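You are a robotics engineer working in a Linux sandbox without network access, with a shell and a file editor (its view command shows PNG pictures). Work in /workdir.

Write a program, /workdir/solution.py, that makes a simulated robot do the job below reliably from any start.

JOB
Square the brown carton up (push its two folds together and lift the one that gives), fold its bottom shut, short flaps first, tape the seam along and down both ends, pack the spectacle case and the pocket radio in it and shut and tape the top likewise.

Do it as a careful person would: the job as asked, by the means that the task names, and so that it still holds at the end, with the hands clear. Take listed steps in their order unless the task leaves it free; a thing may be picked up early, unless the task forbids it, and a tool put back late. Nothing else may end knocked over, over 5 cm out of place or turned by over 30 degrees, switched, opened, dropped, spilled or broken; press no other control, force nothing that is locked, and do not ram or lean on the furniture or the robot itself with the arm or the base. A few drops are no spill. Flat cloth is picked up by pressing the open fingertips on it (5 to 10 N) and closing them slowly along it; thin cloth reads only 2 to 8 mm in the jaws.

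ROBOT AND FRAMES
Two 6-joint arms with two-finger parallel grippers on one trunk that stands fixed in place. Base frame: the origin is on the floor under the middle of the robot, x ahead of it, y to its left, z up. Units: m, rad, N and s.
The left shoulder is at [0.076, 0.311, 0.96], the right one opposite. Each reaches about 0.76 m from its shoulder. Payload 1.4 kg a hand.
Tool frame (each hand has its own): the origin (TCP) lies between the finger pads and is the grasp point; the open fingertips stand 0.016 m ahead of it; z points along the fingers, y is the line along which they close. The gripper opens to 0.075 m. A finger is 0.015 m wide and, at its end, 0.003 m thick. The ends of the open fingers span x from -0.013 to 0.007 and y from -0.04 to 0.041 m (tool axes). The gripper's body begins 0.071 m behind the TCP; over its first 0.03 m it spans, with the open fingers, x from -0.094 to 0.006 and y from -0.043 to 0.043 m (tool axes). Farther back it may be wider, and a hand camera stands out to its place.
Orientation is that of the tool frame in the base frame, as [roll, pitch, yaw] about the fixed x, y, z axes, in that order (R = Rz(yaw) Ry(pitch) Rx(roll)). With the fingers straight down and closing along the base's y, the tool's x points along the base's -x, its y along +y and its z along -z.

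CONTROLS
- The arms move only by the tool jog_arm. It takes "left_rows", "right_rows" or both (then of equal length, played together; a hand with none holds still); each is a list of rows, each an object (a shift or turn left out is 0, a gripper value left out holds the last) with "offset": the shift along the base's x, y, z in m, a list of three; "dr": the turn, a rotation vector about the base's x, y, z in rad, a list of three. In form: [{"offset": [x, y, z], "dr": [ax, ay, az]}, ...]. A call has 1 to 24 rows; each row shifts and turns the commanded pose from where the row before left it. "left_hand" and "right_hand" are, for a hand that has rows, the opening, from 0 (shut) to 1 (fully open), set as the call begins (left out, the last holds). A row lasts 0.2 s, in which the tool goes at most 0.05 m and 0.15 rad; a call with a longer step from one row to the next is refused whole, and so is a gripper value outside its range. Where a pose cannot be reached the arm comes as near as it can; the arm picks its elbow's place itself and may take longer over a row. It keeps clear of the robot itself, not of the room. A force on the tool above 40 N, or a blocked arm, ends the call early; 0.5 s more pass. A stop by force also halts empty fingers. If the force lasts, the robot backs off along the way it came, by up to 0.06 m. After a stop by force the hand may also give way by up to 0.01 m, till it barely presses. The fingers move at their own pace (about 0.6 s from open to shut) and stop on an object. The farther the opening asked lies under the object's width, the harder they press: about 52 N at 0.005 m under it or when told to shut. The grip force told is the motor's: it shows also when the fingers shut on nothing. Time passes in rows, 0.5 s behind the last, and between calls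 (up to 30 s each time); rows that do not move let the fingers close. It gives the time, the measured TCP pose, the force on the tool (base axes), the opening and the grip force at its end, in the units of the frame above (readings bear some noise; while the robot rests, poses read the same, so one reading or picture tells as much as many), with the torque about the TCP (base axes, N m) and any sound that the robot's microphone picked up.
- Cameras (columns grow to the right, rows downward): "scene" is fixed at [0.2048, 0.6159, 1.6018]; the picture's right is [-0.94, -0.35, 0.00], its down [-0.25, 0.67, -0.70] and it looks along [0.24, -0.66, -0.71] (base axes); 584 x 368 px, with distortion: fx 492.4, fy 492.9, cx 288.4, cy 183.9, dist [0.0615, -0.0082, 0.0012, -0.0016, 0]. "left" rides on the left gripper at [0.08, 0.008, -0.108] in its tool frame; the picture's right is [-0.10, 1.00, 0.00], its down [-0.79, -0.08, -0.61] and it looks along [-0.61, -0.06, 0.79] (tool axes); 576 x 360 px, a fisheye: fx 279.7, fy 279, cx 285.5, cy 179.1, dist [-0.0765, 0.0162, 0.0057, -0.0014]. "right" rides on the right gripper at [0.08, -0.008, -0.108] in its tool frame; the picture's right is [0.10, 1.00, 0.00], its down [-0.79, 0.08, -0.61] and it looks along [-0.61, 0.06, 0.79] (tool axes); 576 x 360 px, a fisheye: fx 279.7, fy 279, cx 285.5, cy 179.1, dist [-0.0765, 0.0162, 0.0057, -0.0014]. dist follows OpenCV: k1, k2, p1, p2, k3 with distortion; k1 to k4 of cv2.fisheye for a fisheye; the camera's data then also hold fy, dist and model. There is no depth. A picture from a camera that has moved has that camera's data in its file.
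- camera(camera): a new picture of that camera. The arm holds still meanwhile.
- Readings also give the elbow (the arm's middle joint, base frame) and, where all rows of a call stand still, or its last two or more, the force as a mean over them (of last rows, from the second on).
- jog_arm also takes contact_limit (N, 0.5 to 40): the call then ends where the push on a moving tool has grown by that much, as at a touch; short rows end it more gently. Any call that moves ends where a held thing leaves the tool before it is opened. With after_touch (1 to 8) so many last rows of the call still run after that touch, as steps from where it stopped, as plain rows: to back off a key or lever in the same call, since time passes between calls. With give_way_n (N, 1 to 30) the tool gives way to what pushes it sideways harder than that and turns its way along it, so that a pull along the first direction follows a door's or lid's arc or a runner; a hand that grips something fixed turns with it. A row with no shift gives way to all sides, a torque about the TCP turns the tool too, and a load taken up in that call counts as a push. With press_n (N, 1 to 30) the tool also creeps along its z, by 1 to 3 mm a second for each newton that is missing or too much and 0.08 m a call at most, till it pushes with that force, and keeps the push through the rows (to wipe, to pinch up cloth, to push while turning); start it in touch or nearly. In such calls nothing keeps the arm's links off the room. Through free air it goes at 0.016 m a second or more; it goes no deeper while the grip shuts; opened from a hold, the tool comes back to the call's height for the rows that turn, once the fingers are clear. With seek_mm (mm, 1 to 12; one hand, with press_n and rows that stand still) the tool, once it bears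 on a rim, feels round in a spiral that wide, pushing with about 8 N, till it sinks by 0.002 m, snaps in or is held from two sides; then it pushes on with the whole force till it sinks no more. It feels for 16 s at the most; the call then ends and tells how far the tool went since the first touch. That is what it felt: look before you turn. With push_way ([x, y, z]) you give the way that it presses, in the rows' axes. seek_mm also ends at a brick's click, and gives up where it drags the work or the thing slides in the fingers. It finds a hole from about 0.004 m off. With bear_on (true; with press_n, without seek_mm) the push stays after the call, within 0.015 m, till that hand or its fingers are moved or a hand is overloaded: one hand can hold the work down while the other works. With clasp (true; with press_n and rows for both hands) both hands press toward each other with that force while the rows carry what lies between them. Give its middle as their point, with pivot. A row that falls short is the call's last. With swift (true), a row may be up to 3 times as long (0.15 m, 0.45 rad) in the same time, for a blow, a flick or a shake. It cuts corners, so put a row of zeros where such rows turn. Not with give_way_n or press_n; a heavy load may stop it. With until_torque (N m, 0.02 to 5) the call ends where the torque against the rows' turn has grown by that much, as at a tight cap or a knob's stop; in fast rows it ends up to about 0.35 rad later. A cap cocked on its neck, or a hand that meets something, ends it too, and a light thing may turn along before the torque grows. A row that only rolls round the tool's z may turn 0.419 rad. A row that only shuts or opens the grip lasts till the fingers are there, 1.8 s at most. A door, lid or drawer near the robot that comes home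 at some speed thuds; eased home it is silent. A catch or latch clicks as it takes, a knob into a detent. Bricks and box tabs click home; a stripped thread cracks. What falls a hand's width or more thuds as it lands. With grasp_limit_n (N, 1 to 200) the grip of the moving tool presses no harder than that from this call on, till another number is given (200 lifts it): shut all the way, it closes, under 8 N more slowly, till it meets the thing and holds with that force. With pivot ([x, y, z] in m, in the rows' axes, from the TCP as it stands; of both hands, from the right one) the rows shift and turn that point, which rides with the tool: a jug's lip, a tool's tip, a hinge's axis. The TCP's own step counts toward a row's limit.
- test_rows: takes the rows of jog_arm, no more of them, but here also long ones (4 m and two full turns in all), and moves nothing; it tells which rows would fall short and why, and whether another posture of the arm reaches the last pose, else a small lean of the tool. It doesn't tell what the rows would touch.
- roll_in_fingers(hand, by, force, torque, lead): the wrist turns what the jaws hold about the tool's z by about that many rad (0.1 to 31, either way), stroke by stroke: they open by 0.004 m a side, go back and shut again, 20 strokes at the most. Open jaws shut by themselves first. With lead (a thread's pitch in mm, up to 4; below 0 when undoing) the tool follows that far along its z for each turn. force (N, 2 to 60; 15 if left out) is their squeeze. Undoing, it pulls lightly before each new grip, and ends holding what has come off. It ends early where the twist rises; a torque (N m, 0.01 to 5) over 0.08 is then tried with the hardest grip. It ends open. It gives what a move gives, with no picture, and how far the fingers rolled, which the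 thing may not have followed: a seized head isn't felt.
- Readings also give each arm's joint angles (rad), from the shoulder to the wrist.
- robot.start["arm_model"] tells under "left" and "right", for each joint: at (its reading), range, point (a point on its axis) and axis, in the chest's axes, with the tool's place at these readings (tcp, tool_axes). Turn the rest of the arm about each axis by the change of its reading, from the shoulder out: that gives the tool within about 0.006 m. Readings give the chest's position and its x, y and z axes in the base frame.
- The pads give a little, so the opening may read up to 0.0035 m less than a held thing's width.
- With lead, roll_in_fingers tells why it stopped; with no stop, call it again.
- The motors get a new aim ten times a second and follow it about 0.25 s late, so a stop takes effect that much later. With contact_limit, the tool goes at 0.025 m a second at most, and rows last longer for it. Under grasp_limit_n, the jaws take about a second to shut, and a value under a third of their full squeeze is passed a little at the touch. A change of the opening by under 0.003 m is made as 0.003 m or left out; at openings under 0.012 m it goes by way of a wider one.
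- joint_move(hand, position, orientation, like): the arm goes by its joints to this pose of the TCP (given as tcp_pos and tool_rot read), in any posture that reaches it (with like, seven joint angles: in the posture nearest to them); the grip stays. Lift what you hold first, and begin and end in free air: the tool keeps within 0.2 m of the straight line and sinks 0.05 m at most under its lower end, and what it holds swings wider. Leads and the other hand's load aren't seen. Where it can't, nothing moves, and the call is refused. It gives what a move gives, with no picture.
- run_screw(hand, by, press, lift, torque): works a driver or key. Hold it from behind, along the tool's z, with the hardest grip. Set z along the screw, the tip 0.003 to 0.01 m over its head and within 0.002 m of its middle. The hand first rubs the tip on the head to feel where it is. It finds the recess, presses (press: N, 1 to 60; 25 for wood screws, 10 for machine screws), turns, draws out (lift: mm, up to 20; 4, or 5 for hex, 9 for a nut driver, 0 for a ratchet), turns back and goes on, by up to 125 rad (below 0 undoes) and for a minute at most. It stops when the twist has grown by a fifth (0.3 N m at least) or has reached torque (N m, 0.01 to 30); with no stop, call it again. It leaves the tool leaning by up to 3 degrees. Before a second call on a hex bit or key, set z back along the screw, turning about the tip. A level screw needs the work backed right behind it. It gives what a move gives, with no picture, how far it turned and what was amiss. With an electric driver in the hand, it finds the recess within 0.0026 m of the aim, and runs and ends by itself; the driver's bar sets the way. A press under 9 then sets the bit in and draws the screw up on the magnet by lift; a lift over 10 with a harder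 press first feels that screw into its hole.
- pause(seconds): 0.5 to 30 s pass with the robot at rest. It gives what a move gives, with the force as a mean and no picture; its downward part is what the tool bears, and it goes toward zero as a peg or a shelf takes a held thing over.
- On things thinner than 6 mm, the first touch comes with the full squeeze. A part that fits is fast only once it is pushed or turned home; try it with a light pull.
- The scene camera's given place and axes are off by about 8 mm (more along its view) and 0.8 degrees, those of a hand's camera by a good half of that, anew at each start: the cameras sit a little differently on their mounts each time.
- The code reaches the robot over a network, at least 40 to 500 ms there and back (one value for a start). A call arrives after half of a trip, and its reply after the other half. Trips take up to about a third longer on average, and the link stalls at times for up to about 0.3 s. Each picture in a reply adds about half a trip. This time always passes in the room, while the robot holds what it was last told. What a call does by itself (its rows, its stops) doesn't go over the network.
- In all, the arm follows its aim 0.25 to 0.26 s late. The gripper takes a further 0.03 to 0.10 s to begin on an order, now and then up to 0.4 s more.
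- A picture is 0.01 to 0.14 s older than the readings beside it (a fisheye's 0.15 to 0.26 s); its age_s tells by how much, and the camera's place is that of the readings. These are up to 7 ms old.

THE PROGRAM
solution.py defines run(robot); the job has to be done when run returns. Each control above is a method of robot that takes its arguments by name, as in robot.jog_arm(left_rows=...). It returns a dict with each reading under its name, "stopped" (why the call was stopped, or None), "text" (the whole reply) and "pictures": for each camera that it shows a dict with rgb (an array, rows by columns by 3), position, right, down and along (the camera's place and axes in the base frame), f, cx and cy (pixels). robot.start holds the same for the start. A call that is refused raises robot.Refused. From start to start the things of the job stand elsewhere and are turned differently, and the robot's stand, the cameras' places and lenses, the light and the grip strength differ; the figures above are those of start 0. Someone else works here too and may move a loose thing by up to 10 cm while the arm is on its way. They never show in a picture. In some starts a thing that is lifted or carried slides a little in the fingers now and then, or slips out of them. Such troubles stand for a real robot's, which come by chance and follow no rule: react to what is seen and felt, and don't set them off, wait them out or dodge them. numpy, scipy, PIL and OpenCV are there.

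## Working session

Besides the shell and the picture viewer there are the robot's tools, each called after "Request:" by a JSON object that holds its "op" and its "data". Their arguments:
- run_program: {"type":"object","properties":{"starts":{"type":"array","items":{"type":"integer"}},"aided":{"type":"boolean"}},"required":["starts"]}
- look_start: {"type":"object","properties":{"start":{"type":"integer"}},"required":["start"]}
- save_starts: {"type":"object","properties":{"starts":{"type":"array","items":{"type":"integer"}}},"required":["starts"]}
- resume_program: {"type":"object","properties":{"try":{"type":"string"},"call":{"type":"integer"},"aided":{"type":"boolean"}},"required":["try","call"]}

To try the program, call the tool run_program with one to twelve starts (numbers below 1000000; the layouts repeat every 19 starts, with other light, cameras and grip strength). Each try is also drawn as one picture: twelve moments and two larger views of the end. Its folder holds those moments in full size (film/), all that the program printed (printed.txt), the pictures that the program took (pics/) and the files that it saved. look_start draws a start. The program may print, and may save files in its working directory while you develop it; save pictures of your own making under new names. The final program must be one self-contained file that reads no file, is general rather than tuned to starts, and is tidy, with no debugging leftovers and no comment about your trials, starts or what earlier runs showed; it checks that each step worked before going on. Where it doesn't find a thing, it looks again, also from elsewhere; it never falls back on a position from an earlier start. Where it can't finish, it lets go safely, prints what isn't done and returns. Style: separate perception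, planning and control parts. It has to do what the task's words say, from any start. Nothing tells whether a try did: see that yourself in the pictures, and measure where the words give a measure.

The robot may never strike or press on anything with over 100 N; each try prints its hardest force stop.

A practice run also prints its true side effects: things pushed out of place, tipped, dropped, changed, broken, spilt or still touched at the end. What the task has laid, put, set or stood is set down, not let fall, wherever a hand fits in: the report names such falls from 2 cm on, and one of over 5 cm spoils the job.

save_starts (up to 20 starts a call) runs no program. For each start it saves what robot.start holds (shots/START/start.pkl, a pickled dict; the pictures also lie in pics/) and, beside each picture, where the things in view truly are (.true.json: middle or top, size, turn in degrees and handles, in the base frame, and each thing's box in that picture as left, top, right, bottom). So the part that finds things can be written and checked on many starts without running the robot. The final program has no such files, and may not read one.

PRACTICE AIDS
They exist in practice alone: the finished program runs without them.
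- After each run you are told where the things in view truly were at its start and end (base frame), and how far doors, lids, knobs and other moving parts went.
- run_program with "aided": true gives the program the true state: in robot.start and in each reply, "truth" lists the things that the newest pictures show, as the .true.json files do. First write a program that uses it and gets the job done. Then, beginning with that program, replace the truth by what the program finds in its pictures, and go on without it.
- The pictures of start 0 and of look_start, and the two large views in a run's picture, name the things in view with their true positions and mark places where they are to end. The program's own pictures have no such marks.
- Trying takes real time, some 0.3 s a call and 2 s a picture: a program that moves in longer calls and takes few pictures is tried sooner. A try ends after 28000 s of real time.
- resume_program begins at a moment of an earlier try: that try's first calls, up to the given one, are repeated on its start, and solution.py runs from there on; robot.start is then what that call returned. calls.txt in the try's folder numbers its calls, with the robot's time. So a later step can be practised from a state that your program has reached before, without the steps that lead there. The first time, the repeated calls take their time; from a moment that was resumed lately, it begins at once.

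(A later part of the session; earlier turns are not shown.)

```bash
cd /workdir; cat dev/src/4_perception.py
```

```text
# ======================================================================================================================
# Perception
# ======================================================================================================================
def ramp(value, low, high):
    return np.clip((value - low) / (high - low), 0, 1).astype(np.float32)


def with_inlays(body, inlay):
    """The map of a body's colour, with those patches of another colour filled in that the body frames."""
    border, patches = np.uint8(body > 0.25), cv2.morphologyEx(np.uint8(inlay > 0.5), cv2.MORPH_OPEN, np.ones((5, 5)))
    count, labels = cv2.connectedComponents(patches)
    rim = patches > cv2.erode(patches, np.ones((3, 3)))
    framed = np.bincount(labels[rim], cv2.dilate(border, np.ones((9, 9)))[rim] - 0.35, count) > 0
    filled = cv2.dilate(np.uint8(framed[labels]), np.ones((3, 3)))
    closed = cv2.morphologyEx(border | filled, cv2.MORPH_CLOSE, np.ones((5, 5)))
    return np.maximum(body, closed & cv2.dilate(filled, np.ones((7, 7))))


class View:
    """A picture, sorted into colours, with its camera. `error` is the shift and turn of the camera from its reading.

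    `joints` are those read at the arm that carries the camera, `robot` is spheres round both arms.
    """

    def __init__(self, name, picture, joints, robot, tint):
        self.name, self.lens, self.joints = name, picture, joints
        self.read_place = np.array(picture['position'], float)
        self.read_axes = frame(np.array(picture['along'], float), np.array(picture['right'], float))
        self.error = np.zeros(6)
        red, green, blue = np.moveaxis(np.log(cv2.GaussianBlur(np.float32(picture['rgb']), (0, 0), 0.7) + 4), -1, 0)
        features = np.stack([red - blue, (red + blue) / 2 - green, green], -1)
        self.tint = self.table_tint(features) if tint is None else tint
        warmth, redness, light = np.moveaxis(features - self.tint, -1, 0)
        is_red, smooth = ramp(redness, 0.1, 0.35), cv2.GaussianBlur(warmth, (0, 0), 1.5)
        brown, blue = ramp(warmth, 0.3, 0.7) * (1 - is_red), ramp(warmth, -0.15, -0.55)
        table = ramp(np.abs(smooth), 0.15, 0.09) * ramp(light, -0.9, -0.6) * (1 - is_red)
        grey = np.clip(1 - table - brown - blue - is_red, 0, 1)
        paper = ramp(smooth, 0.08, 0.16) * ramp(warmth, 0.65, 0.5) * ramp(light, -0.25, 0.05)
        self.colours = {'red': is_red, 'blue': with_inlays(blue, paper), 'brown': brown, 'paper': paper,
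                        'table': table, 'worktop': table + brown, 'dark': grey * ramp(light, -0.1, -0.4),
                        'black': (grey + table) * ramp(light, -0.45, -1.3), 'warmth': np.float32(warmth),
                        'warm': np.maximum(ramp(warmth, 0.25, 0.6), is_red),
                        'bright': np.maximum(ramp(warmth, 0.4, 0.85), is_red)}
        rows, columns = np.indices(red.shape)
        within = np.hypot(columns - picture['cx'], rows - picture['cy']) < (278 if name in HANDS else np.inf)
        self.colours['seen'] = cv2.erode(np.float32(within), np.ones((5, 5)), borderValue=0)
        self.colours['clear'] = self.colours['seen'] * (1 - self.shadow_of(robot) * np.float32(grey > 0.4))

    def shadow_of(self, spheres):
        """Where in the picture the spheres may be, given a wide margin."""
        mask = np.zeros(self.lens['rgb'].shape[:2], np.float32)
        rays, radii = spheres[:, :3] - self.read_place, 1.35 * spheres[:, 3] + 0.01
        ahead = (norm(rays) > radii + 0.04) & (unit(rays) @ self.read_axes[:, 2] > 0.35)
        sizes = 1.15 * self.lens['f'] * radii / norm(rays)
        for (column, row), size in zip(self.project(spheres[ahead, :3]), sizes[ahead]):
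            cv2.circle(mask, (int(column), int(row)), int(size), 1, -1)
        return mask

    def table_tint(self, features):
        """The features of the table top: of the cooler part of what is seen in front of the robot."""
        x, y = np.meshgrid(np.linspace(0.36, 0.7, 40), np.linspace(-0.7, 0.3, 90))
        seen = sample(features, self.project(np.stack([x, y, 0 * x + TABLE], -1))).reshape(-1, 3)
        seen = seen[(seen[:, 2] > np.log(50)) & (seen[:, 0] > -0.5)]
        return np.median(seen[seen[:, 0] < np.percentile(seen[:, 0], 8) + 0.08], 0)

    @property
    def place(self):
        return self.read_place + self.error[:3]

    def project(self, points, error=None):
        error = self.error if error is None else error
        ray = (points - self.read_place - error[:3]) @ (turned(error[3:]) @ self.read_axes)
        k, off = self.lens['dist'], norm(ray[..., :2]) + 1e-9
        if self.lens['model'] == 'fisheye':
            angle = np.arctan2(off, ray[..., 2])
            flat = ray[..., :2] * (angle * np.polyval([*k[3::-1], 1], angle ** 2) / off)[..., None]
        else:
            flat = ray[..., :2] / np.maximum(ray[..., 2:], 0.01)
            square = (flat ** 2).sum(-1, keepdims=True)
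            decentring = np.array([k[3], k[2]])
            flat = flat * (np.polyval([k[4], k[1], k[0], 1], square) + 2 * (flat @ decentring)[..., None])
            flat = flat + square * decentring
        return flat * [self.lens['f'], self.lens['fy']] + [self.lens['cx'], self.lens['cy']]

    def shade(self, colour, pixels):
        return sample(self.colours[colour], pixels)

    def hits(self, points, boxes, share=np.inf):
        """Whether the rays toward the points meet a box, within that share of the way to the points."""
        hit = np.zeros(points.shape[:-1], bool)
        for box in boxes:
            start, way = (self.place - box.centre) @ box.axes, (points - self.place) @ box.axes + 1e-12
            a, b = (box.half - start) / way, (-box.half - start) / way
            enter, leave = np.minimum(a, b).max(-1), np.maximum(a, b).min(-1)
            hit |= (enter < leave) & (leave > 0) & (enter < share)
        return hit


def sample(image, pixels):
    pixels = np.asarray(pixels, np.float32)
    flat = np.zeros((-(-pixels.size // 2048) * 1024, 2), np.float32)
    flat[:pixels.size // 2] = pixels.reshape(-1, 2)
    if not len(flat):
        return np.zeros(pixels.shape[:-1] + image.shape[2:])
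    values = cv2.remap(image, flat.reshape(-1, 1024, 2), None, cv2.INTER_LINEAR).reshape(len(flat), -1)
    return values[:pixels.size // 2].reshape(pixels.shape[:-1] + image.shape[2:])


def core_of(thing):
    """The boxes that give the thing's shape when they are padded by its rounding."""
    return [Box(box.centre, box.axes, box.half - thing.rounding) for box in thing.parts()]


def edge_marks(boxes):
    """Points along the boxes' edges, as the number of the box, the place in it (-1 to 1) and the edge's axis."""
    marks = []
    for number, box in enumerate(boxes):
        for axis in range(3):
            count = int(box.half[axis] / 0.004)
            for a, b in ((-1, -1), (-1, 1), (1, -1), (1, 1)):
                marks += [(number, *np.roll([(2 * i + 1) / count - 1, a, b], axis), axis) for i in range(count)]
    marks = np.array(marks)
    return marks[:, 0].astype(int), marks[:, 1:4], marks[:, 4].astype(int)


def mark_points(boxes, numbers, places):
    centres, axes, halves = (np.array(part)[numbers] for part in zip(*boxes))
    return centres + np.einsum('nij,nj->ni', axes, halves * places)


Match = namedtuple('Match', 'marks normals pixels sought')


def match_outline(view, thing, marks, screens, reach):
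    """Seeks the thing's outline within `reach` pixels of where the model puts it; the boxes `screens` may hide it."""
    boxes, (numbers, places, edges) = core_of(thing), marks
    points = mark_points(boxes, numbers, places)
    ways = np.array([box.axes for box in boxes])[numbers, :, edges]
    aside = unit(np.cross(ways, points - view.place)) * norm(points - view.place)[:, None] / view.lens['f']
    aside *= np.where(view.hits(points + 0.3 * aside, boxes), -1, 1)[:, None]
    hit = view.hits(points + np.array([0.3, 2.5, 6, -2.0])[:, None, None] * aside, boxes)
    core, points = view.project(points), points + thing.rounding * unit(aside)
    pixels = view.project(points)
    chosen = np.flatnonzero(~hit[:3].any(0) & hit[3] & (view.shade('seen', pixels) > 0.5))
    chosen = chosen[~view.hits(points[chosen] + 3 * aside[chosen], screens, 0.98)]
    points, pixels, aside = points[chosen], pixels[chosen], aside[chosen]
    normals = unit(view.project(points + 0.001 * ways[chosen]) - pixels) @ np.array([[0, 1.0], [-1, 0]])
    normals *= np.sign(((view.project(points + aside) - pixels) * normals).sum(-1))[:, None]
    steps = np.arange(-reach - 3, reach + 4)
    profile = view.shade(thing.colour, pixels[:, None] + steps[:, None] * normals[:, None])
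    windows = np.lib.stride_tricks.sliding_window_view(profile, 7, axis=1)
    fall = windows @ np.array([1, 1, 1, 0, -1, -1, -1]) / 3
    best = np.argmax(fall - 0.25 * np.abs(steps[3:-3]) / reach, axis=1)
    window, fall = windows[np.arange(len(best)), best], fall[np.arange(len(best)), best]
    drops = np.maximum(-np.diff(window), 0) + 1e-6
    offset = best - reach + drops @ np.arange(-2.5, 3) / drops.sum(-1)
    found = pixels + offset[:, None] * normals
    beyond = found + 4 * normals
    clear = view.shade('clear', beyond) > 0.5
    good = (fall > 0.45) & clear
    return Match(chosen[good], normals[good], (found - pixels + core[chosen])[good], clear.sum())


def mount_shift(hand, views):
    """How far the hand's camera sits off its nominal place, in the tool frame, told by where it sees the open tips."""
    place, axes = camera_mount(hand)
    view, dark = views[0], np.min([view.colours['dark'] for view in views], 0)
    wedge = np.array([(0.002, 0.001, 0.016), (0.002, 0.003, 0.016), (-0.012, 0.004, 0.016), (0.004, 0.001, -0.01),
                      (-0.036, 0.001, -0.01), (-0.036, 0.01, -0.01), (0.004, 0.01, -0.01)])

    def pixels(points, shift=ZERO):
        return view.project(view.place + (points - place - shift) @ axes @ view.read_axes.T)

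    slopes, offsets = [np.eye(3) / 0.004], [ZERO]
    for side in (-1, 1):
        finger = (wedge + [0, OPEN / 2, 0]) * [1, side, 1]
        left, top = np.round(pixels(finger[0])).astype(int) - [16, 10]
        outline = cv2.convexHull(np.round((pixels(finger) - [left, top]) * 16).astype(np.int32))
        pattern = cv2.fillConvexPoly(np.zeros((36, 33), np.uint8), outline, 255, cv2.LINE_AA, 4).astype(np.float32)
        likeness = cv2.matchTemplate(dark[top - 24:top + 60, left - 26:left + 59], pattern, cv2.TM_CCOEFF_NORMED)
        _, best, _, found = cv2.minMaxLoc(likeness)
        if 0.8 < best < 0.995:
            slopes.append(np.array([pixels(finger[0], step) - pixels(finger[0]) for step in np.eye(3) / 1e3]).T * 1e3)
            offsets.append(np.subtract(found, [26, 24]))
    return np.linalg.lstsq(np.vstack(slopes), np.concatenate(offsets), rcond=None)[0]


def likeness(views, probes, poses, screens=()):
    """For rows of x, y and yaw: how well the probes show their colours, from -0.5 to 1, summed over the views.

    A view does not count against a place that the screens hide from it.
    """
    total = 0
    for points, colour in probes:
        world = points @ np.swapaxes(yawed(poses[:, 2]), 1, 2) + (poses * [1, 1, 0])[:, None]
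        for view in views:
            pixels = view.project(world)
            shown = (1.5 * view.shade(colour, pixels) - 0.5 * view.shade('clear', pixels)).sum(-1)
            total = total + np.where(view.hits(world.mean(1), screens, 1), np.maximum(shown, 0), shown)
    return total / sum(len(points) for points, _ in probes)


def search(views, thing, spread, screens=()):
    """Where about the views show the thing, given the spread of its x, y and yaw; and how well they show it there."""
    def rate(poses):
        return likeness(views, probes, poses, screens)

    probes, start = thing.probes(), np.array([thing.x, thing.y, thing.yaw])
    poses = start + np.array(spread) * np.random.default_rng(0).uniform(-1, 1, (int(300 + 2e4 * spread[0]), 3))
    poses[0] = start
    scores = rate(poses)
    tops = [maximise(rate, poses[k], [0.02, 0.02, 12], 48, 6) for k in np.argsort(-scores)[:3]]
    score, pose = max(tops, key=lambda top: top[0])
    yaws = pose[2] + spread[2] * np.linspace(-1, 1, 61)
    spun = np.column_stack([(pose + yawed(pose[2]) @ thing.HUB - yawed(yaws) @ thing.HUB)[:, :2], yaws])
    score, pose = maximise(rate, spun[np.argmax(rate(spun))], [0.008, 0.008, 4], 48, 4)
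    return (thing.at(pose, pose[2]), score) if score > 1.04 * scores[0] + 0.02 else (thing, scores[0])


def align(view, things):
    """Turns a camera that is not calibrated yet until it roughly sees the things where they are."""
    start = view.error.copy()

    def score(turn):
        view.error = start + np.r_[ZERO, turn]
        return sum(likeness([view], probes, pose)[0] for probes, pose in placed_probes) - 5 * turn @ turn

    placed_probes = [(thing.probes(), np.array([[thing.x, thing.y, thing.yaw]])) for thing in things]
    score(maximise(lambda turns: np.array([score(turn) for turn in turns]), ZERO, [0.035] * 3, 40, 5)[1])


def table_edge(views, start, inward, aside):
    """Where the table's colour begins on the way inward from a point, seen on a strip that reaches aside from there."""
    way = start + TABLE * UP + np.arange(0, 0.5, 0.004)[:, None] * inward
    points = way[:, None] + np.linspace(0, 1, 40)[:, None] * aside
    cover = sum(view.shade('worktop', view.project(points)).mean(1) for view in views)
    return way[4 + np.argmax(np.convolve(cover, [1, 1, 1, 1, 0, -1, -1, -1, -1], 'valid'))]


def taped_spots(views, carton):
    """For spots along a shut carton's seam: whether they are in view, and whether tape lies on both flaps there."""
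    own = lattice(np.linspace(-0.098, 0.098, 11), (-0.058, 0.058, -0.007, 0.007), RIM)
    points, seen, taped = (carton.centre + own @ carton.axes.T).reshape(-1, 4, 3), False, False
    for view in views:
        pixels = view.project(points)
        warmth = view.shade('warmth', pixels)
        open_view = ((view.shade('brown', pixels) > 0.3) & (view.shade('clear', pixels) > 0.5)).all(1)
        open_view &= unit(view.place - points[:, 0])[:, 2] > 0.3
        seen, taped = seen | open_view, taped | open_view & (warmth[:, 2:].min(1) - warmth[:, :2].mean(1) > 0.2)
    return seen, taped


class Sighting(namedtuple('Sighting', 'thing agreement doubt lesson')):
    """A fitted thing, the share of its outline that the pictures bear out, and how uncertain its place is."""

    @property
    def worth(self):
        return self.agreement * (self.doubt < (0.013 if self.agreement > 0.75 else 0.009))


class Calibration:
    """What the pictures have told of the errors of the readings.

    The state holds, for each arm, the offsets of its six joints and a shift, then the scene camera's shift and turn.
    """
    ARM_SPREAD = [0.01, 0.02, 0.025, 0.05, 0.03, 0.04, 0.004, 0.004, 0.004]
    SPREAD = np.array(2 * ARM_SPREAD + [0.01] * 3 + [0.012] * 3)
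    WOBBLE = np.array([0.002] * 3 + [0.007] * 3)

    def __init__(self):
        self.state, self.covariance = np.zeros(24), np.diag(self.SPREAD ** 2)
        self.mount = {hand: ZERO for hand in HANDS}

    def offsets(self, hand):
        return np.split(self.state[9 * HANDS.index(hand):][:9], [6])

    def camera_errors(self, view, states):
        if view.name not in HANDS:
            return states[:, 18:]
        arm, own = ARMS[view.name], states[:, 9 * HANDS.index(view.name):]
        (tcp, axes), (true_tcp, true_axes) = arm.pose(view.joints), arm.pose(view.joints + own[:, :6])
        place = true_tcp + own[:, 6:9] + true_axes @ ((view.read_place - tcp) @ axes + self.mount[view.name])
        return np.hstack([place - view.read_place, turn_between(axes, true_axes)])

    def correct(self, view):
        view.error = self.camera_errors(view, self.state[None])[0]
        return view

    def fit(self, views, things, screens, reaches=(10, 7, 5, 3, 3)):
        """Fits things and cameras to the outlines together. Gives the sightings."""
        spreads = [self.WOBBLE * (1 if view.name in HANDS else 0.1) for view in views] + [t.leeway for t in things]
        ends = np.cumsum([24] + [len(spread) for spread in spreads])
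        slots = [slice(a, b) for a, b in zip(ends, ends[1:])]
        prior = np.diag(np.r_[np.zeros(24), np.concatenate(spreads) ** -2.0])
        prior[:24, :24] = np.linalg.inv(self.covariance)
        marks = [edge_marks(core_of(thing)) for thing in things]
        x = np.zeros(ends[-1])
        for view, slot in zip(views, slots):
            x[slot] = view.error - self.camera_errors(view, self.state[None])[0]
        for reach in reaches:
            fitted = [thing.varied(x[slot]) for thing, slot in zip(things, slots[len(views):])]
            slopes, misses, sizes, owners, sought = self.linearise(views, fitted, marks, screens, slots, x, reach)
            step = 0 * x
            for _ in range(4):
                weights = 1 / (1 + ((misses + slopes @ step) / (reach / 3)) ** 2) / sizes ** 2
                information = slopes.T @ (slopes * weights[:, None]) + prior
                step = -np.linalg.solve(information, slopes.T @ (weights * misses) + prior @ x)
            x, misses = x + step, misses + slopes @ step
        covariance = np.linalg.inv(information)
        lesson, sightings = (self.state + x[:24], covariance[:24, :24]), []
        for number, (thing, slot) in enumerate(zip(things, slots[len(views):])):
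            borne_out = np.sum((owners == number) & (np.abs(misses) < 1.5 + 0.3 * sizes))
            agreement = borne_out / (sought[number] + 4) / thing.PLAIN
            doubt = np.sqrt(np.trace(covariance[slot, slot][:2, :2]))
            sightings.append(Sighting(thing.varied(x[slot]), agreement, doubt, lesson))
        return sightings

    def learn(self, sighting):
        """Keeps what a sighting tells of the errors, if the model and the pictures agree well."""
        if sighting.agreement > 0.7:
            self.state, covariance = sighting.lesson
            self.covariance = 0.97 * covariance + 0.03 * np.diag(self.SPREAD ** 2) / 4

    def linearise(self, views, things, marks, screens, slots, x, reach):
        """For all outline points that are found: the slopes of their misses, the misses, their scatter and owners."""
        rows, sought = [], np.zeros(len(things))
        shapes = [[core_of(thing.varied(step * 1e-3)) for step in np.diag(thing.leeway)] for thing in things]
        for view, view_slot in zip(views, slots):
            errors = self.camera_errors(view, self.state + x[:24] + np.vstack([np.zeros(24), 1e-5 * np.eye(24)]))
            view.error = errors[0] + x[view_slot]
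            for number, (thing, (numbers, places, _), slot) in enumerate(zip(things, marks, slots[len(views):])):
                others = screens + [box for other in things if other is not thing for box in other.hull()]
                match = match_outline(view, thing, marks[number], others, reach)
                sought[number] += match.sought

                def miss(boxes, error=0):
                    points = mark_points(boxes, numbers[match.marks], places[match.marks])
                    return ((view.project(points, view.error + error) - match.pixels) * match.normals).sum(-1)

                core = core_of(thing)
                here, slopes = miss(core), np.zeros((len(match.marks), len(x)))
                slopes[:, view_slot] = np.array([miss(core, step) - here for step in 1e-5 * np.eye(6)]).T / 1e-5
                slopes[:, :24] = slopes[:, view_slot] @ (errors[1:] - errors[0]).T / 1e-5
                slopes[:, slot] = np.array([miss(boxes) - here for boxes in shapes[number]]).T * 1e3 / thing.leeway
                size = 2 * np.hypot(0.6, 0.001 * view.lens['f'] / norm(thing.centre - view.place))
                rows.append((slopes, here, 0 * here + size, 0 * here + number))
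        return *(np.concatenate(part) for part in zip(*rows)), sought
```

```bash
cd /workdir; sed -n 1,200p dev/src/7_skills.py; echo ......; sed -n 375,596p dev/src/7_skills.py
```

```text
# ======================================================================================================================
# Skills
# ======================================================================================================================
class Worker:
    """What the robot can do at this table. Each skill looks before it touches and checks what came of it."""

    def __init__(self, robot):
        self.world, self.arms = World(), Arms(robot, Calibration())
        self.eyes = Eyes(self.arms, self.world)
        self.holding, self.taken, self.slipped, self.packing, self.tape_laid = {}, {}, set(), None, False

    # ---------------------------------------------------------------------------------------------- going and looking
    def go(self, aims, gap=None, boxes=None):
        """Takes the hands to their aims, first the one whose aim is freer of the other arm."""
        def freedom(hand):
            spheres = ARMS[hand].spheres(ARMS[hand].solve(*aims[hand].pose())[0], self.arms.shape(hand))
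            return room(spheres, [], self.arms.spheres(OTHER[hand]))[spheres[:, 2] > TABLE + 0.06].min()

        for hand in sorted(aims, key=freedom, reverse=True):
            self.arms.travel(hand, aims[hand], boxes or self.world.obstacles(), gap)

    def survey(self):
        unseen = [span((0.2, -0.9, 0.7), (1.2, 0.6, 0.81)), span((0.57, -0.9, 0.7), (1.2, 0.6, 1.01))]
        views = []
        for eyes, targets in ((((0.27, 0.15, 1.15), (0.27, -0.42, 1.15)), (0.03, -0.4)),
                              (((0.33, 0.0, 1.1), (0.35, -0.6, 1.1)), (0.12, -0.55)),
                              (((0.35, 0.33, 1.1), (0.3, -0.22, 1.12)), (0.22, -0.22))):
            for hand, eye, y in zip(HANDS, eyes, targets):
                aim = viewpoint(hand, np.array([0.5, y, TABLE]), np.array(eye), unseen, self.arms.spheres(OTHER[hand]))
                self.go({hand: aim}, OPEN, unseen)
            views += self.eyes.shoot() if views else self.eyes.first_views()
            if self.eyes.survey(views):
                return
        raise Trouble('not all things of the job were found')

    def lookout(self, hand, thing, offset, boxes=()):
        """An aim from which the hand's camera sees a thing; the offset is ahead, outward and up from it."""
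        eye = thing.centre + np.multiply(offset, [1, -SIDES[hand], 1])
        return viewpoint(hand, thing.centre, eye, [*self.world.obstacles(), *thing.hull(), *boxes],
                         self.arms.spheres(OTHER[hand]))

    def stand_by(self, hand, carton):
        """Takes an idle hand to where it sees the carton and leaves room round it and above it."""
        kept_free = Box(carton.place + TABLE * UP, yawed(carton.yaw), np.array([0.2, 0.18, 0.42]))
        self.go({hand: self.lookout(hand, carton, (-0.1, 0.4, 0.24), [kept_free])})

    def free_hands(self):
        return [hand for hand in HANDS if hand not in self.holding and not self.arms.load[hand]]

    def inspect(self, name):
        """Finds a thing anew, with the free hands' cameras taken to one good viewpoint after another.

        The carton is looked at from both sides, a smaller thing by the hand on its side, an item also in the carton.
        """
        thing, carton = self.world.things[name], self.world.carton
        nearer = 'left' if name != Gun.name and (thing.y > -0.2 or carton.holds(thing)) else 'right'
        hands = [hand for hand in self.free_hands() if name == Carton.name or hand == nearer]
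        outlooks = [(thing, offset) for offset in ((-0.17, 0.2, 0.24), (-0.05, 0.24, 0.2), (-0.2, 0.13, 0.32))]
        if isinstance(thing, Item) and carton.shut:
            inward = [(carton, (-0.03, 0.03, 0.27)), (carton, (-0.01, 0.0, 0.32))]
            outlooks = inward + outlooks if carton.holds(thing) else outlooks + inward
        for target, offset in outlooks:
            for hand in hands:
                self.go({hand: self.lookout(hand, target, offset)})
            if self.eyes.locate(name, self.eyes.shoot()):
                return self.world.things[name]
        raise Trouble(f'the {name} is not to be seen as it should be')

    def check(self, name):
        """Finds a thing anew, from where the cameras are if that will do. Gives it."""
        return self.world.things[name] if self.eyes.locate(name, self.eyes.shoot()) else self.inspect(name)

    def approach(self, name, plan, gap):
        """Takes the hands to the first aims of a plan for a thing, anew if the thing proves to be elsewhere.

        The plan gives those aims and the rest of itself; this gives that rest.
        """
        confirmed = None
        for _ in range(5):
            thing = self.world.things[name]
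            aims, rest = plan(thing)
            self.go(aims, gap)
            if self.holding or self.eyes.locate(name, self.eyes.shoot(), wary=True) or thing is confirmed:
                if thing.apart(self.world.things[name]) < 0.02:
                    return rest
            else:
                confirmed = self.inspect(name)
                for hand in set(self.free_hands()) - set(aims):
                    self.stand_by(hand, self.world.carton)
        raise Trouble(f'the {name} does not stay where it is')

    def recover(self):
        """Frees the hands after something has gone wrong. A thing that is still in the fingers stays there."""
        arms, world = self.arms, self.world
        self.holding.clear()
        arms.wait(1)
        for hand in HANDS:
            grasp = arms.load[hand]
            if grasp and not arms.grips(hand, grasp.kind):
                held, arms.load[hand] = arms.held(hand), None
                thing = grasp.kind(*held.centre[:2], bearing(held.axes[:, 0]))
                world.put(thing, *thing.fallen())
                self.slipped.add(thing.name)
            arms.aim[hand], arms.bias[hand] = Aim(*arms.pose(hand), at=ZERO), np.zeros(6)
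            arms.anchor(hand)
        arms.send({hand: [arms.aim[hand]] for hand in HANDS}, 0.01)
        boxes = [box for thing in world.things.values() for box in thing.parts()]
        for hand in HANDS:
            if not arms.load[hand] and arms.gap(hand) > 0.001:
                arms.grip(hand, min(arms.gap(hand) + 0.015, OPEN), grasp_limit_n=200)
            if room(arms.spheres(hand), world.obstacles()).min() < 0.025:
                shift = way_out(hand, *arms.pose(hand), arms.shape(hand), boxes, arms.spheres(OTHER[hand]))
                arms.send({hand: [arms.aim[hand].moved(shift)]}, 0.012)

    # ---------------------------------------------------------------------------------------------------- squaring up
    def drag(self, target):
        """Slides the flat carton to a place under two fingertips. Pressing arms flex, so they aim a little short."""
        def spot(hand, carton):
            return carton.place + {'left': -0.145, 'right': 0.12}[hand] * carton.along + (TABLE + 3 * CARD) * UP

        def plan(carton):
            boxes = self.world.surroundings()
            axes = {hand: attitude(hand, [spot(hand, carton) + 0.05 * UP, spot(hand, carton), spot(hand, target)],
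                                   [0, 0, 1], [boxes] * 3, tilt=30)[0] for hand in HANDS}
            return {hand: Aim(spot(hand, carton) + 0.05 * UP, axes[hand](0)) for hand in HANDS}, axes

        def aims_at(share, up=0.0, force=6.0):
            there = carton.toward(target.at(target.place - 0.007 * heading(-15), target.yaw + 2), share)
            points = {hand: spot(hand, there) + landed[hand] + up * UP for hand in HANDS}
            return {hand: Aim(points[hand], axes[hand](share), -force * UP).bearable(hand, 0.055) for hand in HANDS}

        axes = self.approach(Carton.name, plan, 0.0)
        carton, landed = self.world.carton, dict.fromkeys(HANDS, ZERO)
        self.arms.reach(aims_at(0, 0.015, 0), within=0.005)
        landed = {hand: error * [1, 1, 0] for hand, error in self.arms.track(aims_at, [0, 0], 0.012, UP).items()}
        note('drag', 0, *landed.values())
        shares = [*np.linspace(0, 1, 2 + int(carton.apart(target) / 0.02)), 1]
        for first, last in pairwise(shares):
            self.arms.track(aims_at, thirds(first, last), feel=UP)
            note('drag', last, *map(self.arms.point, HANDS))
        self.arms.sweep(lambda up: aims_at(1, up, 0), [0, 0.05])
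        self.world.put(carton.toward(target, 1))

    def prise(self, push, attitude):
        """Pushes the flat carton's folds together till the right one lifts, and lets it sink back as far as it will."""
        def plan(carton):
            squaring = Squaring(carton, attitude)
            return {'left': squaring.backing(0, 0, 0.04), 'right': squaring.prising(0, 0.032, 0.04)}, None

        def beside(off, force=0.0):
            return {'left': squaring.backing(0, force=0.5 * force * along - 6 * UP),
                    'right': squaring.prising(0, off, 0, -force * along - 3 * UP)}

        def pushing(corner):
            force = np.interp(corner, [12, 25, 45], [push, 11, 6])
            way = unit(squaring.left_fold + 0.08 * along - squaring.right_fold(corner))
            return {'left': squaring.backing(corner, force=0.9 * force * along - 6 * UP),
                    'right': squaring.prising(corner, force=force * way)}

        def easing(corner):
            return {'left': squaring.backing(30, force=2 * along - 3 * UP),
                    'right': squaring.prising(corner, 0.004 + 0.02 * (45 - corner) / 30)}

        self.approach(Carton.name, plan, 0.0)
        squaring, along = Squaring(self.world.carton, attitude), self.world.carton.along
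        self.world.put(squaring.raised(11), squaring.raised(2), squaring.raised(30))
        self.arms.reach({hand: aim.moved(0.012 * UP) for hand, aim in beside(0.032).items()})
        self.arms.sweep(beside, [0.032], 0.006)
        self.arms.sweep(lambda force: beside(0, force), [6], 0.0045)
        self.arms.sweep(pushing, [2], 0.01)
        self.arms.sweep(pushing, np.linspace(2, 14, 8))
        self.arms.sweep(pushing, np.linspace(16, 45, 14))
        self.arms.sweep(easing, np.linspace(42, 14, 8))
        self.arms.send({'left': [squaring.backing(20, 0.004, 0.006), squaring.backing(20, 0.015, 0.04)],
                        'right': [squaring.prising(14, 0.035), squaring.prising(14, 0.035, 0.04)]})

    def erect(self):
        """Raises the walls past square and holds them there, so that they spring back to square."""
        def plan(carton):
            squaring = Squaring(carton)
            return {'left': squaring.backing(carton.corner, 0, 0.04),
                    'right': squaring.ramping(carton.corner, 0.042, 0.01)}, None

        def raising(corner):
            push = np.interp(corner, [12, 45, 90, 110, 125], [8, 4, 3, 1, 0])
            down = np.interp(corner, [12, 30, 70, 90, 125], [0, 1, 3, 4, 5])
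            stand = np.interp(corner, [45, 90], [6, 3])
            return {'left': squaring.backing(corner, force=0.8 * push * along - stand * UP),
                    'right': squaring.ramping(corner, force=-push * along - down * UP)}

        self.approach(Carton.name, plan, 0.0)
        corner, along, squaring = self.world.carton.corner, self.world.carton.along, Squaring(self.world.carton)
        self.world.put(*map(squaring.raised, (106, 80, 55, 30, 11)))
        self.arms.reach({'left': squaring.backing(corner, 0, 0.012), 'right': squaring.ramping(corner, 0.032)})
        self.arms.send({'left': [squaring.backing(corner, force=-6 * UP)], 'right': [squaring.ramping(corner, 0.005)]},
                       step=0.006)
        self.arms.sweep(raising, [corner], 0.0045)
        self.arms.sweep(raising, np.linspace(corner, 106, 2 + int((106 - corner) / 4)))
        self.arms.send({'left': [squaring.backing(90, 0.008, 0.005), squaring.backing(90, 0.025, 0.035)]})
        self.go({'left': self.lookout('left', squaring.raised(135), (-0.15, 0.26, 0.24))},
......
    def lay_back(self, hand):
        """Lays the thing in the hand down where it was taken."""
        thing = self.taken[hand]
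        grasp = self.arms.load[hand].skewed(hand, thing, self.world.obstacles())[0]
        self.go({hand: grasp.on(thing, 0.08)})
        self.lay(hand, thing, grasp)

    def gun_in_reach(self):
        """Finds the tape gun, and draws it nearer if no grasp takes it where it lies. Gives it."""
        for _ in range(3):
            gun = self.check(Gun.name)
            if carrying_for([gun], self.world)[1] > FEASIBLE:
                return gun
            target = reaching_place(gun, self.world)
            self.draw(*drawing_gun(gun, target, self.world.obstacles(Gun.name)), 7)
            self.world.put(target, gun, gun.toward(target, 0.5))
        raise Trouble('the tape gun stays out of reach')

    def move_gun(self, plan, *places):
        """Carries the tape gun low over the table, in a grasp that also suits these places, to where a plan has it."""
        if self.arms.load['right']:
            self.lay_back('right')
        carrying = carrying_for([self.gun_in_reach(), *places], self.world)[0]
        gun = carrying.unwound(self.take('right', carrying, 0.03))
        target, start = carrying.unwound(plan(gun, carrying)), self.arms.aim['right']
        skew = turn_between(carrying.on(gun).axes, start.axes)

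        def aims_at(share):
            tcp, axes = carrying.on(gun.toward(target, share), 0.03).pose()
            return {'right': Aim(tcp, turned(skew * (1 - share)) @ axes, at=ZERO)}

        self.arms.track(aims_at, np.linspace(0, 1, 9))
        self.lay('right', target, carrying)
        if self.check(Gun.name).apart(target) > 0.03:
            raise Trouble('the tape gun does not lie where it should')

    def slide_tray(self, target):
        """Pinches the tray's rim and slides the tray to a place, with what is in it."""
        def plan(tray):
            pinch = pinch_for([tray, target], self.world)[0]
            return {'left': pinch.on(tray, 0.09)}, pinch

        arms, pinch = self.arms, self.approach(Tray.name, plan, RIM_PINCHES[0].opening)
        tray = self.world.things[Tray.name]
        arms.reach({'left': pinch.on(tray, 0.025)})
        arms.send({'left': [pinch.on(tray, 0.004), pinch.on(tray, 0, -3 * UP)]}, 0.006)
        arms.grip('left', 0.0, 7, grasp_limit_n=200)
        note('rim', arms.gap('left'), arms.point('left', pinch.on(tray).at) - tray.centre)
        self.feel_pinch('rim')
        for item in self.world.items:
            self.world.put(tray.carries(item, target), item)
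        self.world.put(target, tray)
        for first, last in pairwise([*np.linspace(0, 1, 2 + int(tray.apart(target) / 0.025)), 1]):
            arms.track(lambda share: {'left': pinch.on(tray.toward(target, share))}, thirds(first, last), feel=UP)
            note('slide', last, arms.point('left', arms.aim['left'].at) - arms.aim['left'].point, arms.gap('left'), arms.reading['left_force'])
        arms.grip('left', 0.02)
        arms.send({'left': [pinch.on(target, 0.01), pinch.on(target, 0.09)]}, 0.015)

    def stand_in_carton(self):
        """Stands the item in the left hand in its place in the carton."""
        packing, grasp = self.packing, self.arms.load['left']
        self.approach(Carton.name, lambda carton: ({'left': grasp.on(packing.way(carton)[0], 0.05)}, None), None)
        over, within, there = packing.way(self.world.carton)
        for aim in (grasp.on(over), grasp.on(within), grasp.on(there, 0.055)):
            self.arms.reach({'left': aim}, within=0.004)
        self.set_down(over, within, there)

    def set_down(self, over, within, there):
        """Lays the item in the left hand down in the carton, and takes the hand out along a packing's way."""
        grasp = self.arms.load['left']
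        self.lay('left', there, grasp)
        self.world.put(replace(there, lean=0.0), *there.fallen())
        self.arms.send({'left': [grasp.on(within), grasp.on(over)]})

    def stand_anew(self, item):
        """Takes an item that has fallen into the carton up again, and stands it there."""
        carton, boxes = self.world.carton, self.world.surroundings(item.name)
        self.slipped.discard(item.name)
        self.packing = packing = max(PACKINGS[type(item)], key=lambda packing: packing.ease(packing.way(carton), boxes))
        grasp, (over, within, there) = packing.grasp, packing.way(carton)
        lying = packing.retaking(item, carton)
        self.stand_by('right', carton)
        self.go({'left': grasp.on(over)}, item.width + 0.016)
        for aim in (grasp.on(over), grasp.on(within), grasp.on(lying, 0.055)):
            self.arms.reach({'left': aim}, within=0.004)
        self.pick_up('left', grasp, lying, grasp)
        self.set_down(over, within, there)

    def draw(self, hand, aim, force):
        """Draws a thing along under a fingertip that bears on it with a force."""
        self.stand_by(OTHER[hand], self.world.carton)
        self.go({hand: aim(0).moved(0.14 * UP)}, 0.0)
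        for up in (0.14, 0.07, 0.012):
            self.arms.reach({hand: aim(0).moved(up * UP)}, within=0.005)
        for share in (0, 0.25, 0.5, 0.75, 1, 1):
            bearing_on = aim(share).moved(ZERO, -force * UP).bearable(hand, 0.09)
            self.arms.track(lambda _: {hand: bearing_on}, range(2), 0.008, UP)
            note('draw', share, self.arms.point(hand) - bearing_on.point, bearing_on.force[2], bearing_on.axes[:, 2])
        self.arms.send({hand: [aim(1).moved(up * UP) for up in (0, 0.02, 0.14)]})

    # --------------------------------------------------------------------------------------------------------- taping
    def sight_gun(self):
        """Holds the tape gun beyond the carton's right end and looks how it sits in the fingers."""
        carton = self.world.carton
        self.go({'right': Seam(carton, self.arms.load['right']).rolling(0.19, 0.05, 80)})
        for back, aside, up in ((0.08, 0.0, 0.2), (0.05, -0.08, 0.16), (0.12, 0.05, 0.25)):
            eye = carton.top - back * carton.along + aside * carton.across + up * UP
            target = carton.top + 0.17 * carton.along + 0.1 * UP
            self.go({'left': viewpoint('left', target, eye, self.world.obstacles(), self.arms.spheres('right'))}, OPEN)
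            if self.eyes.locate_load('right', self.eyes.shoot(('left', 'scene'))):
                return
        raise Trouble('the tape gun is not to be seen in the fingers')

    def press_shut(self):
        """Presses both long flaps down with the left hand's open fingers, and keeps them there."""
        self.approach(Carton.name, lambda carton: ({'left': Seam(carton).pressing(0.075)}, None), 0.05)
        arms, carton, seam = self.arms, self.world.carton, Seam(self.world.carton)
        arms.reach({'left': seam.pressing(0.055)})
        for up, force in ((0.04, 1), (0.025, 5), (0.007, 8)):
            arms.send({'left': [seam.pressing(up, -force * UP)] * 2}, 0.01)
        error = arms.send({'left': [seam.pressing(0.003, 1.5 * seam.along - 11 * UP).bearable('left', 0.095)]})['left']
        note('pressing', error @ seam.carton.axes)
        away = seam.pressing(0.03).moved(-0.04 * seam.along)
        self.holding['left'] = [seam.pressing(0, -4 * UP), seam.pressing(0.02), away]
        self.world.put(carton.folded(dict.fromkeys(range(4), 90)), carton)
        if abs(error[2]) > 0.012:
            raise Trouble('the long flaps do not shut')

    def stick_tape(self, roller):
        """Sticks the tape low on the right end wall and draws it up, so that it is heard to come off the roll."""
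        along, wall, low = roller.seam.along, Seam.WALL, Seam.LOW
        roller.roll((0.18, 0.03, 80), (0.17, -0.02, 80), step=0.02)
        for push in (4.5, 5.5, 6.5):
            roller.roll_each([(place, low, 80) for place in (0.155, 0.145, 0.135)], step=0.02)
            sounds = roller.roll_each([(wall, low, 80, -force) for force in (2, 3.5, push)], feel=along, step=0.007)
            sounds += roller.roll_each([(wall, up, 80, -push, 1) for up in (-0.035, -0.022)], feel=along)
            if 'rip' in sounds.rpartition('snap')[2]:
                return
            roller.roll((wall, -0.022, 80), (0.155, -0.022, 80))
        raise Trouble('the tape does not stick')

    def start_tape(self, roller):
        """Takes the roller over the carton's right edge, higher if it hangs on that."""
        wall, over, felt, bias, sounds = Seam.WALL, Seam.OVER, roller.felt, self.arms.bias['right'], ''
        stations = [(wall, -0.015, 80, -4.5, 1), (wall, -0.006, 80, -2, 1), (wall, 0.005, 80, -1, 1),
                    (0.119, over + 0.001, 80, -1, 1), (0.11, over, 80, -1, 0), (0.104, over, 80, -1, -2),
                    (0.1, over, 80, -1, -4)]
        for attempt in range(3):
            roller.felt, self.arms.bias['right'] = felt + 0.008 * attempt * UP, bias
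            sounds += roller.roll(*stations[2 * bool(attempt):], feel=UP)
            if roller.error @ roller.seam.along < 0.008:
                return sounds + roller.roll_each([(place, over, 79, -1, -6) for place in (0.085, 0.07)], feel=UP)
        raise Trouble('the roller does not get over the first edge')

    def run_tape(self, roller):
        """Draws the tape along the seam; the left hand makes way and holds the carton down from the side."""
        seam, over = roller.seam, Seam.OVER
        steadying = Seam(self.world.carton, seam.grasp).steadying(self.world.surroundings())
        self.let_go('left')
        self.go({'left': steadying.moved(seam.aside)}, 0.0)
        dips = ((0.06, 70), (0.045, 61), (0.03, 52), (0.005, 45), (-0.02, 40), (-0.045, 37), (-0.07, 35))
        sounds = roller.roll_each([(place, over, dip, -1, -7) for place, dip in dips], feel=UP)
        self.arms.reach({'left': steadying.moved(0.02 * UP)}, within=0.01)
        self.arms.sweep(lambda force: {'left': steadying.moved(ZERO, -force * UP).bearable('left', 0.095)}, (2, 10),
                        step=0.01)
        self.holding['left'] = [steadying, steadying.moved(0.02 * UP), steadying.moved(seam.aside + 0.02 * UP)]
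        sounds += roller.roll((-0.088, over, 33, -1, -5), feel=UP)
        return sounds + roller.roll((-0.105, over, 31, -1, -5), (-0.11, over, 30, -1, -2), feel=UP, heed=0)

    def end_tape(self, roller):
        """Takes the roller over the carton's left edge, further if it hangs on that, and down the end wall."""
        along, sounds = roller.seam.along, ''
        for _ in range(3):
            sounds += roller.roll((-0.122, 0.011, 30, -1, -1), (-0.132, 0.003, 29, -1, -1), (-0.131, -0.014, 28, 0, -1),
                                  feel=UP, heed=0)
            if roller.error[2] < 0.012:
                pushes = ((-0.016, 3), (-0.018, 4.5), (-0.025, 4.5), (-0.035, 4.5))
                return sounds + roller.roll_each([(-Seam.WALL, up, 28, push, -1) for up, push in pushes], feel=along)
            roller.felt = roller.felt - 0.008 * along
        raise Trouble('the roller does not get over the second edge')

    def cut_tape(self, roller):
        """Tilts the tape gun on the left end wall till its blade cuts the tape. Gives the stations off that wall."""
        wall, low = Seam.WALL, Seam.LOW
        tilting = [(low, 28, 4.5)] + [(low, dip, 3.5) for dip in (36, 44, 52, 58)]
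        for up, dip, push in [*tilting, (low + 0.012, 60, 2), (-0.02, 62, 1)]:
            if 'snap' in roller.roll((-wall, up, dip, push, -1), feel=roller.seam.along):
                return [(-wall, up, dip), (-wall - 0.012, up, dip)]
        if 'snap' in roller.roll((-wall, up, dip), (-0.15, -0.04, 60), (-0.16, 0.02, 60)):
            return [(-0.16, 0.02, 60)]
        raise Trouble('the tape is not cut')

    def tape(self):
        """Draws tape from the gun in the right hand up the carton's right end, along its seam and down its left end."""
        self.sight_gun()
        self.press_shut()
        roller = Roller(self.arms, Seam(self.world.carton, self.arms.load['right']))
        self.stick_tape(roller)
        sounds = self.start_tape(roller) + self.run_tape(roller) + self.end_tape(roller)
        off_the_wall = self.cut_tape(roller)
        self.tape_laid = 'snap' not in sounds
        roller.roll(*off_the_wall)
        self.let_go('left')
        roller.roll((-0.15, -0.02, 50), (-0.15, 0.05, 50))
        if not self.tape_laid:
            raise Trouble('the tape has parted on the way')

    def is_taped(self):
        """Looks whether the flaps stay shut and tape covers the whole seam."""
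        for offset in ((-0.17, 0.2, 0.24), (-0.08, 0.14, 0.3)):
            for hand in HANDS:
                self.go({hand: self.lookout(hand, self.world.carton, offset)})
            self.world.put(self.world.carton.folded({NEAR: 90, FAR: 90}))
            views = self.eyes.shoot()
            if self.eyes.locate(Carton.name, views):
                seen, taped = taped_spots([self.eyes.calibration.correct(view) for view in views], self.world.carton)
                note('taped', ''.join('T' if t else 'x' if s else '.' for s, t in zip(seen, taped)))
                if min(self.world.carton.flaps[NEAR:]) > 66 and taped.sum() >= max(seen.sum() - 1, 8):
                    return True
        return False
```

```bash
cd /workdir; cat dev/src/8_job.py
```

```text
# ======================================================================================================================
# The job
# ======================================================================================================================
class Job(Worker):
    """The steps of the job, made of the skills. Each step goes on from the state that the things are found in."""
    TRIES = 6

    def __init__(self, robot):
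        super().__init__(robot)
        self.gun_home, self.tray_home, self.prisings, self.tipped = None, None, 0, False

    def open_up(self):
        """Gets the flat carton's folds apart; each time with the fingertips held in another way."""
        for _ in range(3):
            target = squaring_place(self.world)
            if target.apart(self.world.carton) < 0.01:
                break
            self.drag(target)
            self.check(Carton.name)
        self.prisings += 1
        self.prise(min(19 + self.prisings, 23), Squaring.PRISING_ATTITUDES[(self.prisings - 1) % 3])

    def square_up(self):
        for _ in range(6):
            corner = self.world.carton.corner
            if corner > 86:
                return
            if corner < 6.5:
                self.open_up()
            else:
                self.erect()
            self.check(Carton.name)
        raise Trouble('the carton does not stay square')

    def stand_up(self, place):
        if self.world.carton.lying:
            target = place(replace(self.world.carton, lying=False), self.world)
            self.move_carton(lambda carton, world: upending_place(carton, world, target))
            self.upend(target)
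            if self.check(Carton.name).lying:
                raise Trouble('the carton does not stand')

    def move_carton(self, place, tolerance=0.02):
        """Slides the carton to the place that a plan gives for it, unless it is there."""
        target = place(self.world.carton, self.world)
        for within in (tolerance, 0.03, 0.03):
            if self.world.carton.apart(target) < within:
                return
            self.empty_hands()
            self.clasp(lambda carton: sliding_for(carton, target, self.world.surroundings()))
            self.check(Carton.name)

    def fold_long_flaps(self):
        """Creases each long flap by itself, then folds both right down together so that they stay half shut."""
        for wall in (FAR, NEAR):
            if self.world.carton.flaps[wall] < 20:
                self.stand_by('right', self.world.carton)
                self.crease(wall)
        if min(self.check(Carton.name).flaps[NEAR:]) < 20:
            raise Trouble('a long flap springs back up')
        self.move_carton(taping_place)
        self.fold({'left': Stroke(FAR, -0.003, 90), 'right': Stroke(NEAR, 0.003, 90)})
        self.arms.wait(4)
        note('peek', 'held')
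        self.let_go(*HANDS)
        self.world.put(self.world.carton.folded({NEAR: 50, FAR: 50}), self.world.carton.folded({NEAR: 30, FAR: 30}))
        if min(self.check(Carton.name).flaps[NEAR:]) < 42:
            raise Trouble('the long flaps do not stay folded')

    def fold_bottom(self):
        """Bends both short flaps in so far that they stay level, then folds the long ones over them."""
        if max(self.world.carton.flaps[NEAR:]) < 20:
            self.move_carton(folding_place)
            self.fold(*({'left': Stroke(LEFT, side, 154), 'right': Stroke(RIGHT, side, 154)} for side in (-0.04, 0)))
            self.arms.wait(8)
            note('peek', 'held')
            self.let_go(*HANDS)
            self.world.put(self.world.carton.folded({LEFT: 90, RIGHT: 90}))
        self.fold_long_flaps()

    def fold_top(self):
        """As the bottom, but the right short flap meets the items: it is held down till a long flap lies over it."""
        if max(self.world.carton.flaps[NEAR:]) < 20:
            self.move_carton(folding_place)
            held_down = Stroke(RIGHT, -0.033, 106, hold=6)
            self.fold(*({'left': Stroke(LEFT, side, 157), 'right': held_down} for side in (-0.04, 0)))
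            self.arms.wait(8)
            note('peek', 'held')
            self.let_go('left')
            self.world.put(self.world.carton.folded({LEFT: 92}))
            self.crease(FAR)
            self.let_go('right')
            self.world.put(self.world.carton.folded({RIGHT: 90}))
        self.fold_long_flaps()

    def park_gun(self):
        """Turns the tape gun on the table so that it can be taken for taping."""
        def plan(gun, carrying):
            if self.gun_home is None:
                self.gun_home, self.world.reserved = gun, gun.hull()
            return parking_place(gun, carrying, self.world.carton, self.world)

        self.move_gun(plan)

    def return_gun(self):
        if self.gun_home:
            self.move_gun(lambda gun, carrying: resting_place(self.gun_home, carrying, self.world), self.gun_home)

    def retrieve_gun(self):
        """Finds the tape gun if it has fallen, and lays it ready anew if it cannot be taken for taping."""
        gun = self.check(Gun.name) if self.world.otherwise[Gun.name] else self.world.things[Gun.name]
        if TAPING.skewed('right', gun, self.world.obstacles(Gun.name))[1] < FEASIBLE:
            self.park_gun()

    def seal(self):
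        """Tapes the upper seam and looks that it holds."""
        if not self.tape_laid:
            if not self.arms.load['right']:
                self.retrieve_gun()
            self.move_carton(lambda carton, world: taping_place(carton, world, 0.3), 0.01)
            if not self.arms.load['right']:
                self.take('right', TAPING, 0.1)
            self.tape()
        self.empty_hands()
        taped, self.tape_laid = self.is_taped(), False
        if not taped:
            raise Trouble('the seam is not seen to be taped')

    def turn_over(self):
        """Tips the carton on its side and stands it on its bottom.

        It has the same outline either way up; so if it is found standing once it has been tipped, its tape must tell.
        """
        if self.tipped and not self.world.carton.lying:
            self.world.put(replace(self.world.carton, flaps=(90.0,) * 4, shut=False))
            if not self.is_taped():
                self.world.put(replace(self.world.carton, flaps=(0.0,) * 4, shut=True))
        if not self.world.carton.shut:
            self.move_carton(tipping_place)
            self.tipped = True
            self.clasp(Tipping)
            if not self.check(Carton.name).lying:
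                raise Trouble('the carton does not lie on its side')
        self.stand_up(packing_place)

    def move_tray(self, target):
        for within in (0.001, 0.025, 0.025):
            if self.world.things[Tray.name].apart(target) < within:
                return
            self.slide_tray(target)
            self.check(Tray.name)
        raise Trouble('the tray does not get to its place')

    def make_room(self):
        """Slides the tray aside if it is in the way of the work."""
        tray, target = self.world.things[Tray.name], tray_place(self.world)
        if target is not tray:
            self.tray_home = self.tray_home or tray
            self.move_tray(target)
            for item in self.world.items:
                self.check(item.name)

    def return_tray(self):
        if self.tray_home:
            self.world.reserved = self.tray_home.hull()
            self.move_carton(clear_place)
            self.stand_by('right', self.world.carton)
            self.move_tray(self.tray_home)

    def berth(self, name):
        """Sees to it that an item lies in the carton where it should. Gives it."""
        for drawings_left in (2, 1, 0):
            item = self.inspect(name)
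            if not self.world.carton.holds(item):
                raise Trouble(f'the {name} is not in the carton')
            if is_berthed(item, self.world.carton) or not drawings_left:
                return item
            self.draw(*drawing_to_berth(item, self.world.carton, self.world.surroundings(name)), 4)
            self.world.put(item, *item.fallen())

    def pack(self, name):
        """Stands an item in the carton, from wherever it is found."""
        if name in self.world.things and self.world.otherwise[name]:
            self.check(name)
        if name in self.world.things and not self.world.carton.holds(self.world.things[name]):
            self.move_carton(lambda carton, world: packing_place(carton, world, 0.4))
            self.stand_by('right', self.world.carton)
            self.packing = packing_for(self.world.things[name], self.world.carton, self.world.surroundings(name))
            self.take('left', self.packing.grasp, 0.08)
        if self.arms.load['left']:
            self.stand_in_carton()
        item = self.berth(name)
        if name in self.slipped:
            self.stand_anew(item)
            self.berth(name)
        del self.world.things[name]

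    def empty_hands(self):
        for hand in HANDS:
            if self.arms.load[hand]:
                self.lay_back(hand)

    def clear_hands(self):
        """Takes the hands back to where they began."""
        self.go({hand: Aim(*read_pose(self.arms.robot.start, hand), at=ZERO) for hand in HANDS}, OPEN)

    def steps(self):
        return [('finding the things', self.survey),
                ('making room', self.make_room),
                ('squaring the carton up', self.square_up),
                ('standing it bottom up', lambda: self.stand_up(folding_place)),
                ('folding the bottom shut', self.fold_bottom),
                ('laying the tape gun ready', self.park_gun),
                ('taping the bottom', self.seal),
                ('turning the carton over', self.turn_over),
                ('packing the spectacle case', lambda: self.pack(Case.name)),
                ('packing the pocket radio', lambda: self.pack(Radio.name)),
                ('folding the top shut', self.fold_top),
                ('taping the top', self.seal),
                ('putting the tape gun back', self.return_gun),
                ('putting the tray back', self.return_tray),
                ('taking the hands clear', self.clear_hands)]

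    def persist(self, step):
        """Does a step; where it goes wrong, frees the hands, looks again and tries anew. Tells whether it got done."""
        for attempt in range(self.TRIES):
            try:
                if attempt:
                    self.recover()
                    if Carton.name in self.world.things:
                        self.check(Carton.name)
                step()
                return True
            except Exception as trouble:
                note('TROUBLE', trouble)
                print(f'{type(trouble).__name__}: {trouble}.')
        return False

    def give_up(self):
        """Lets go safely and leaves the tape gun and the tray where they belong."""
        for step in (self.recover, self.empty_hands, self.return_gun, self.return_tray, self.clear_hands):
            self.persist(step)


def run(robot):
    job = Job(robot)
    steps = job.steps()
    for number, (name, step) in enumerate(steps):
        note('STEP', name)
        if not job.persist(step):
            job.give_up()
            print('Not done: ' + '; '.join(name for name, _ in steps[number:]) + '.')
            return
    print('The carton is packed and taped.')
```

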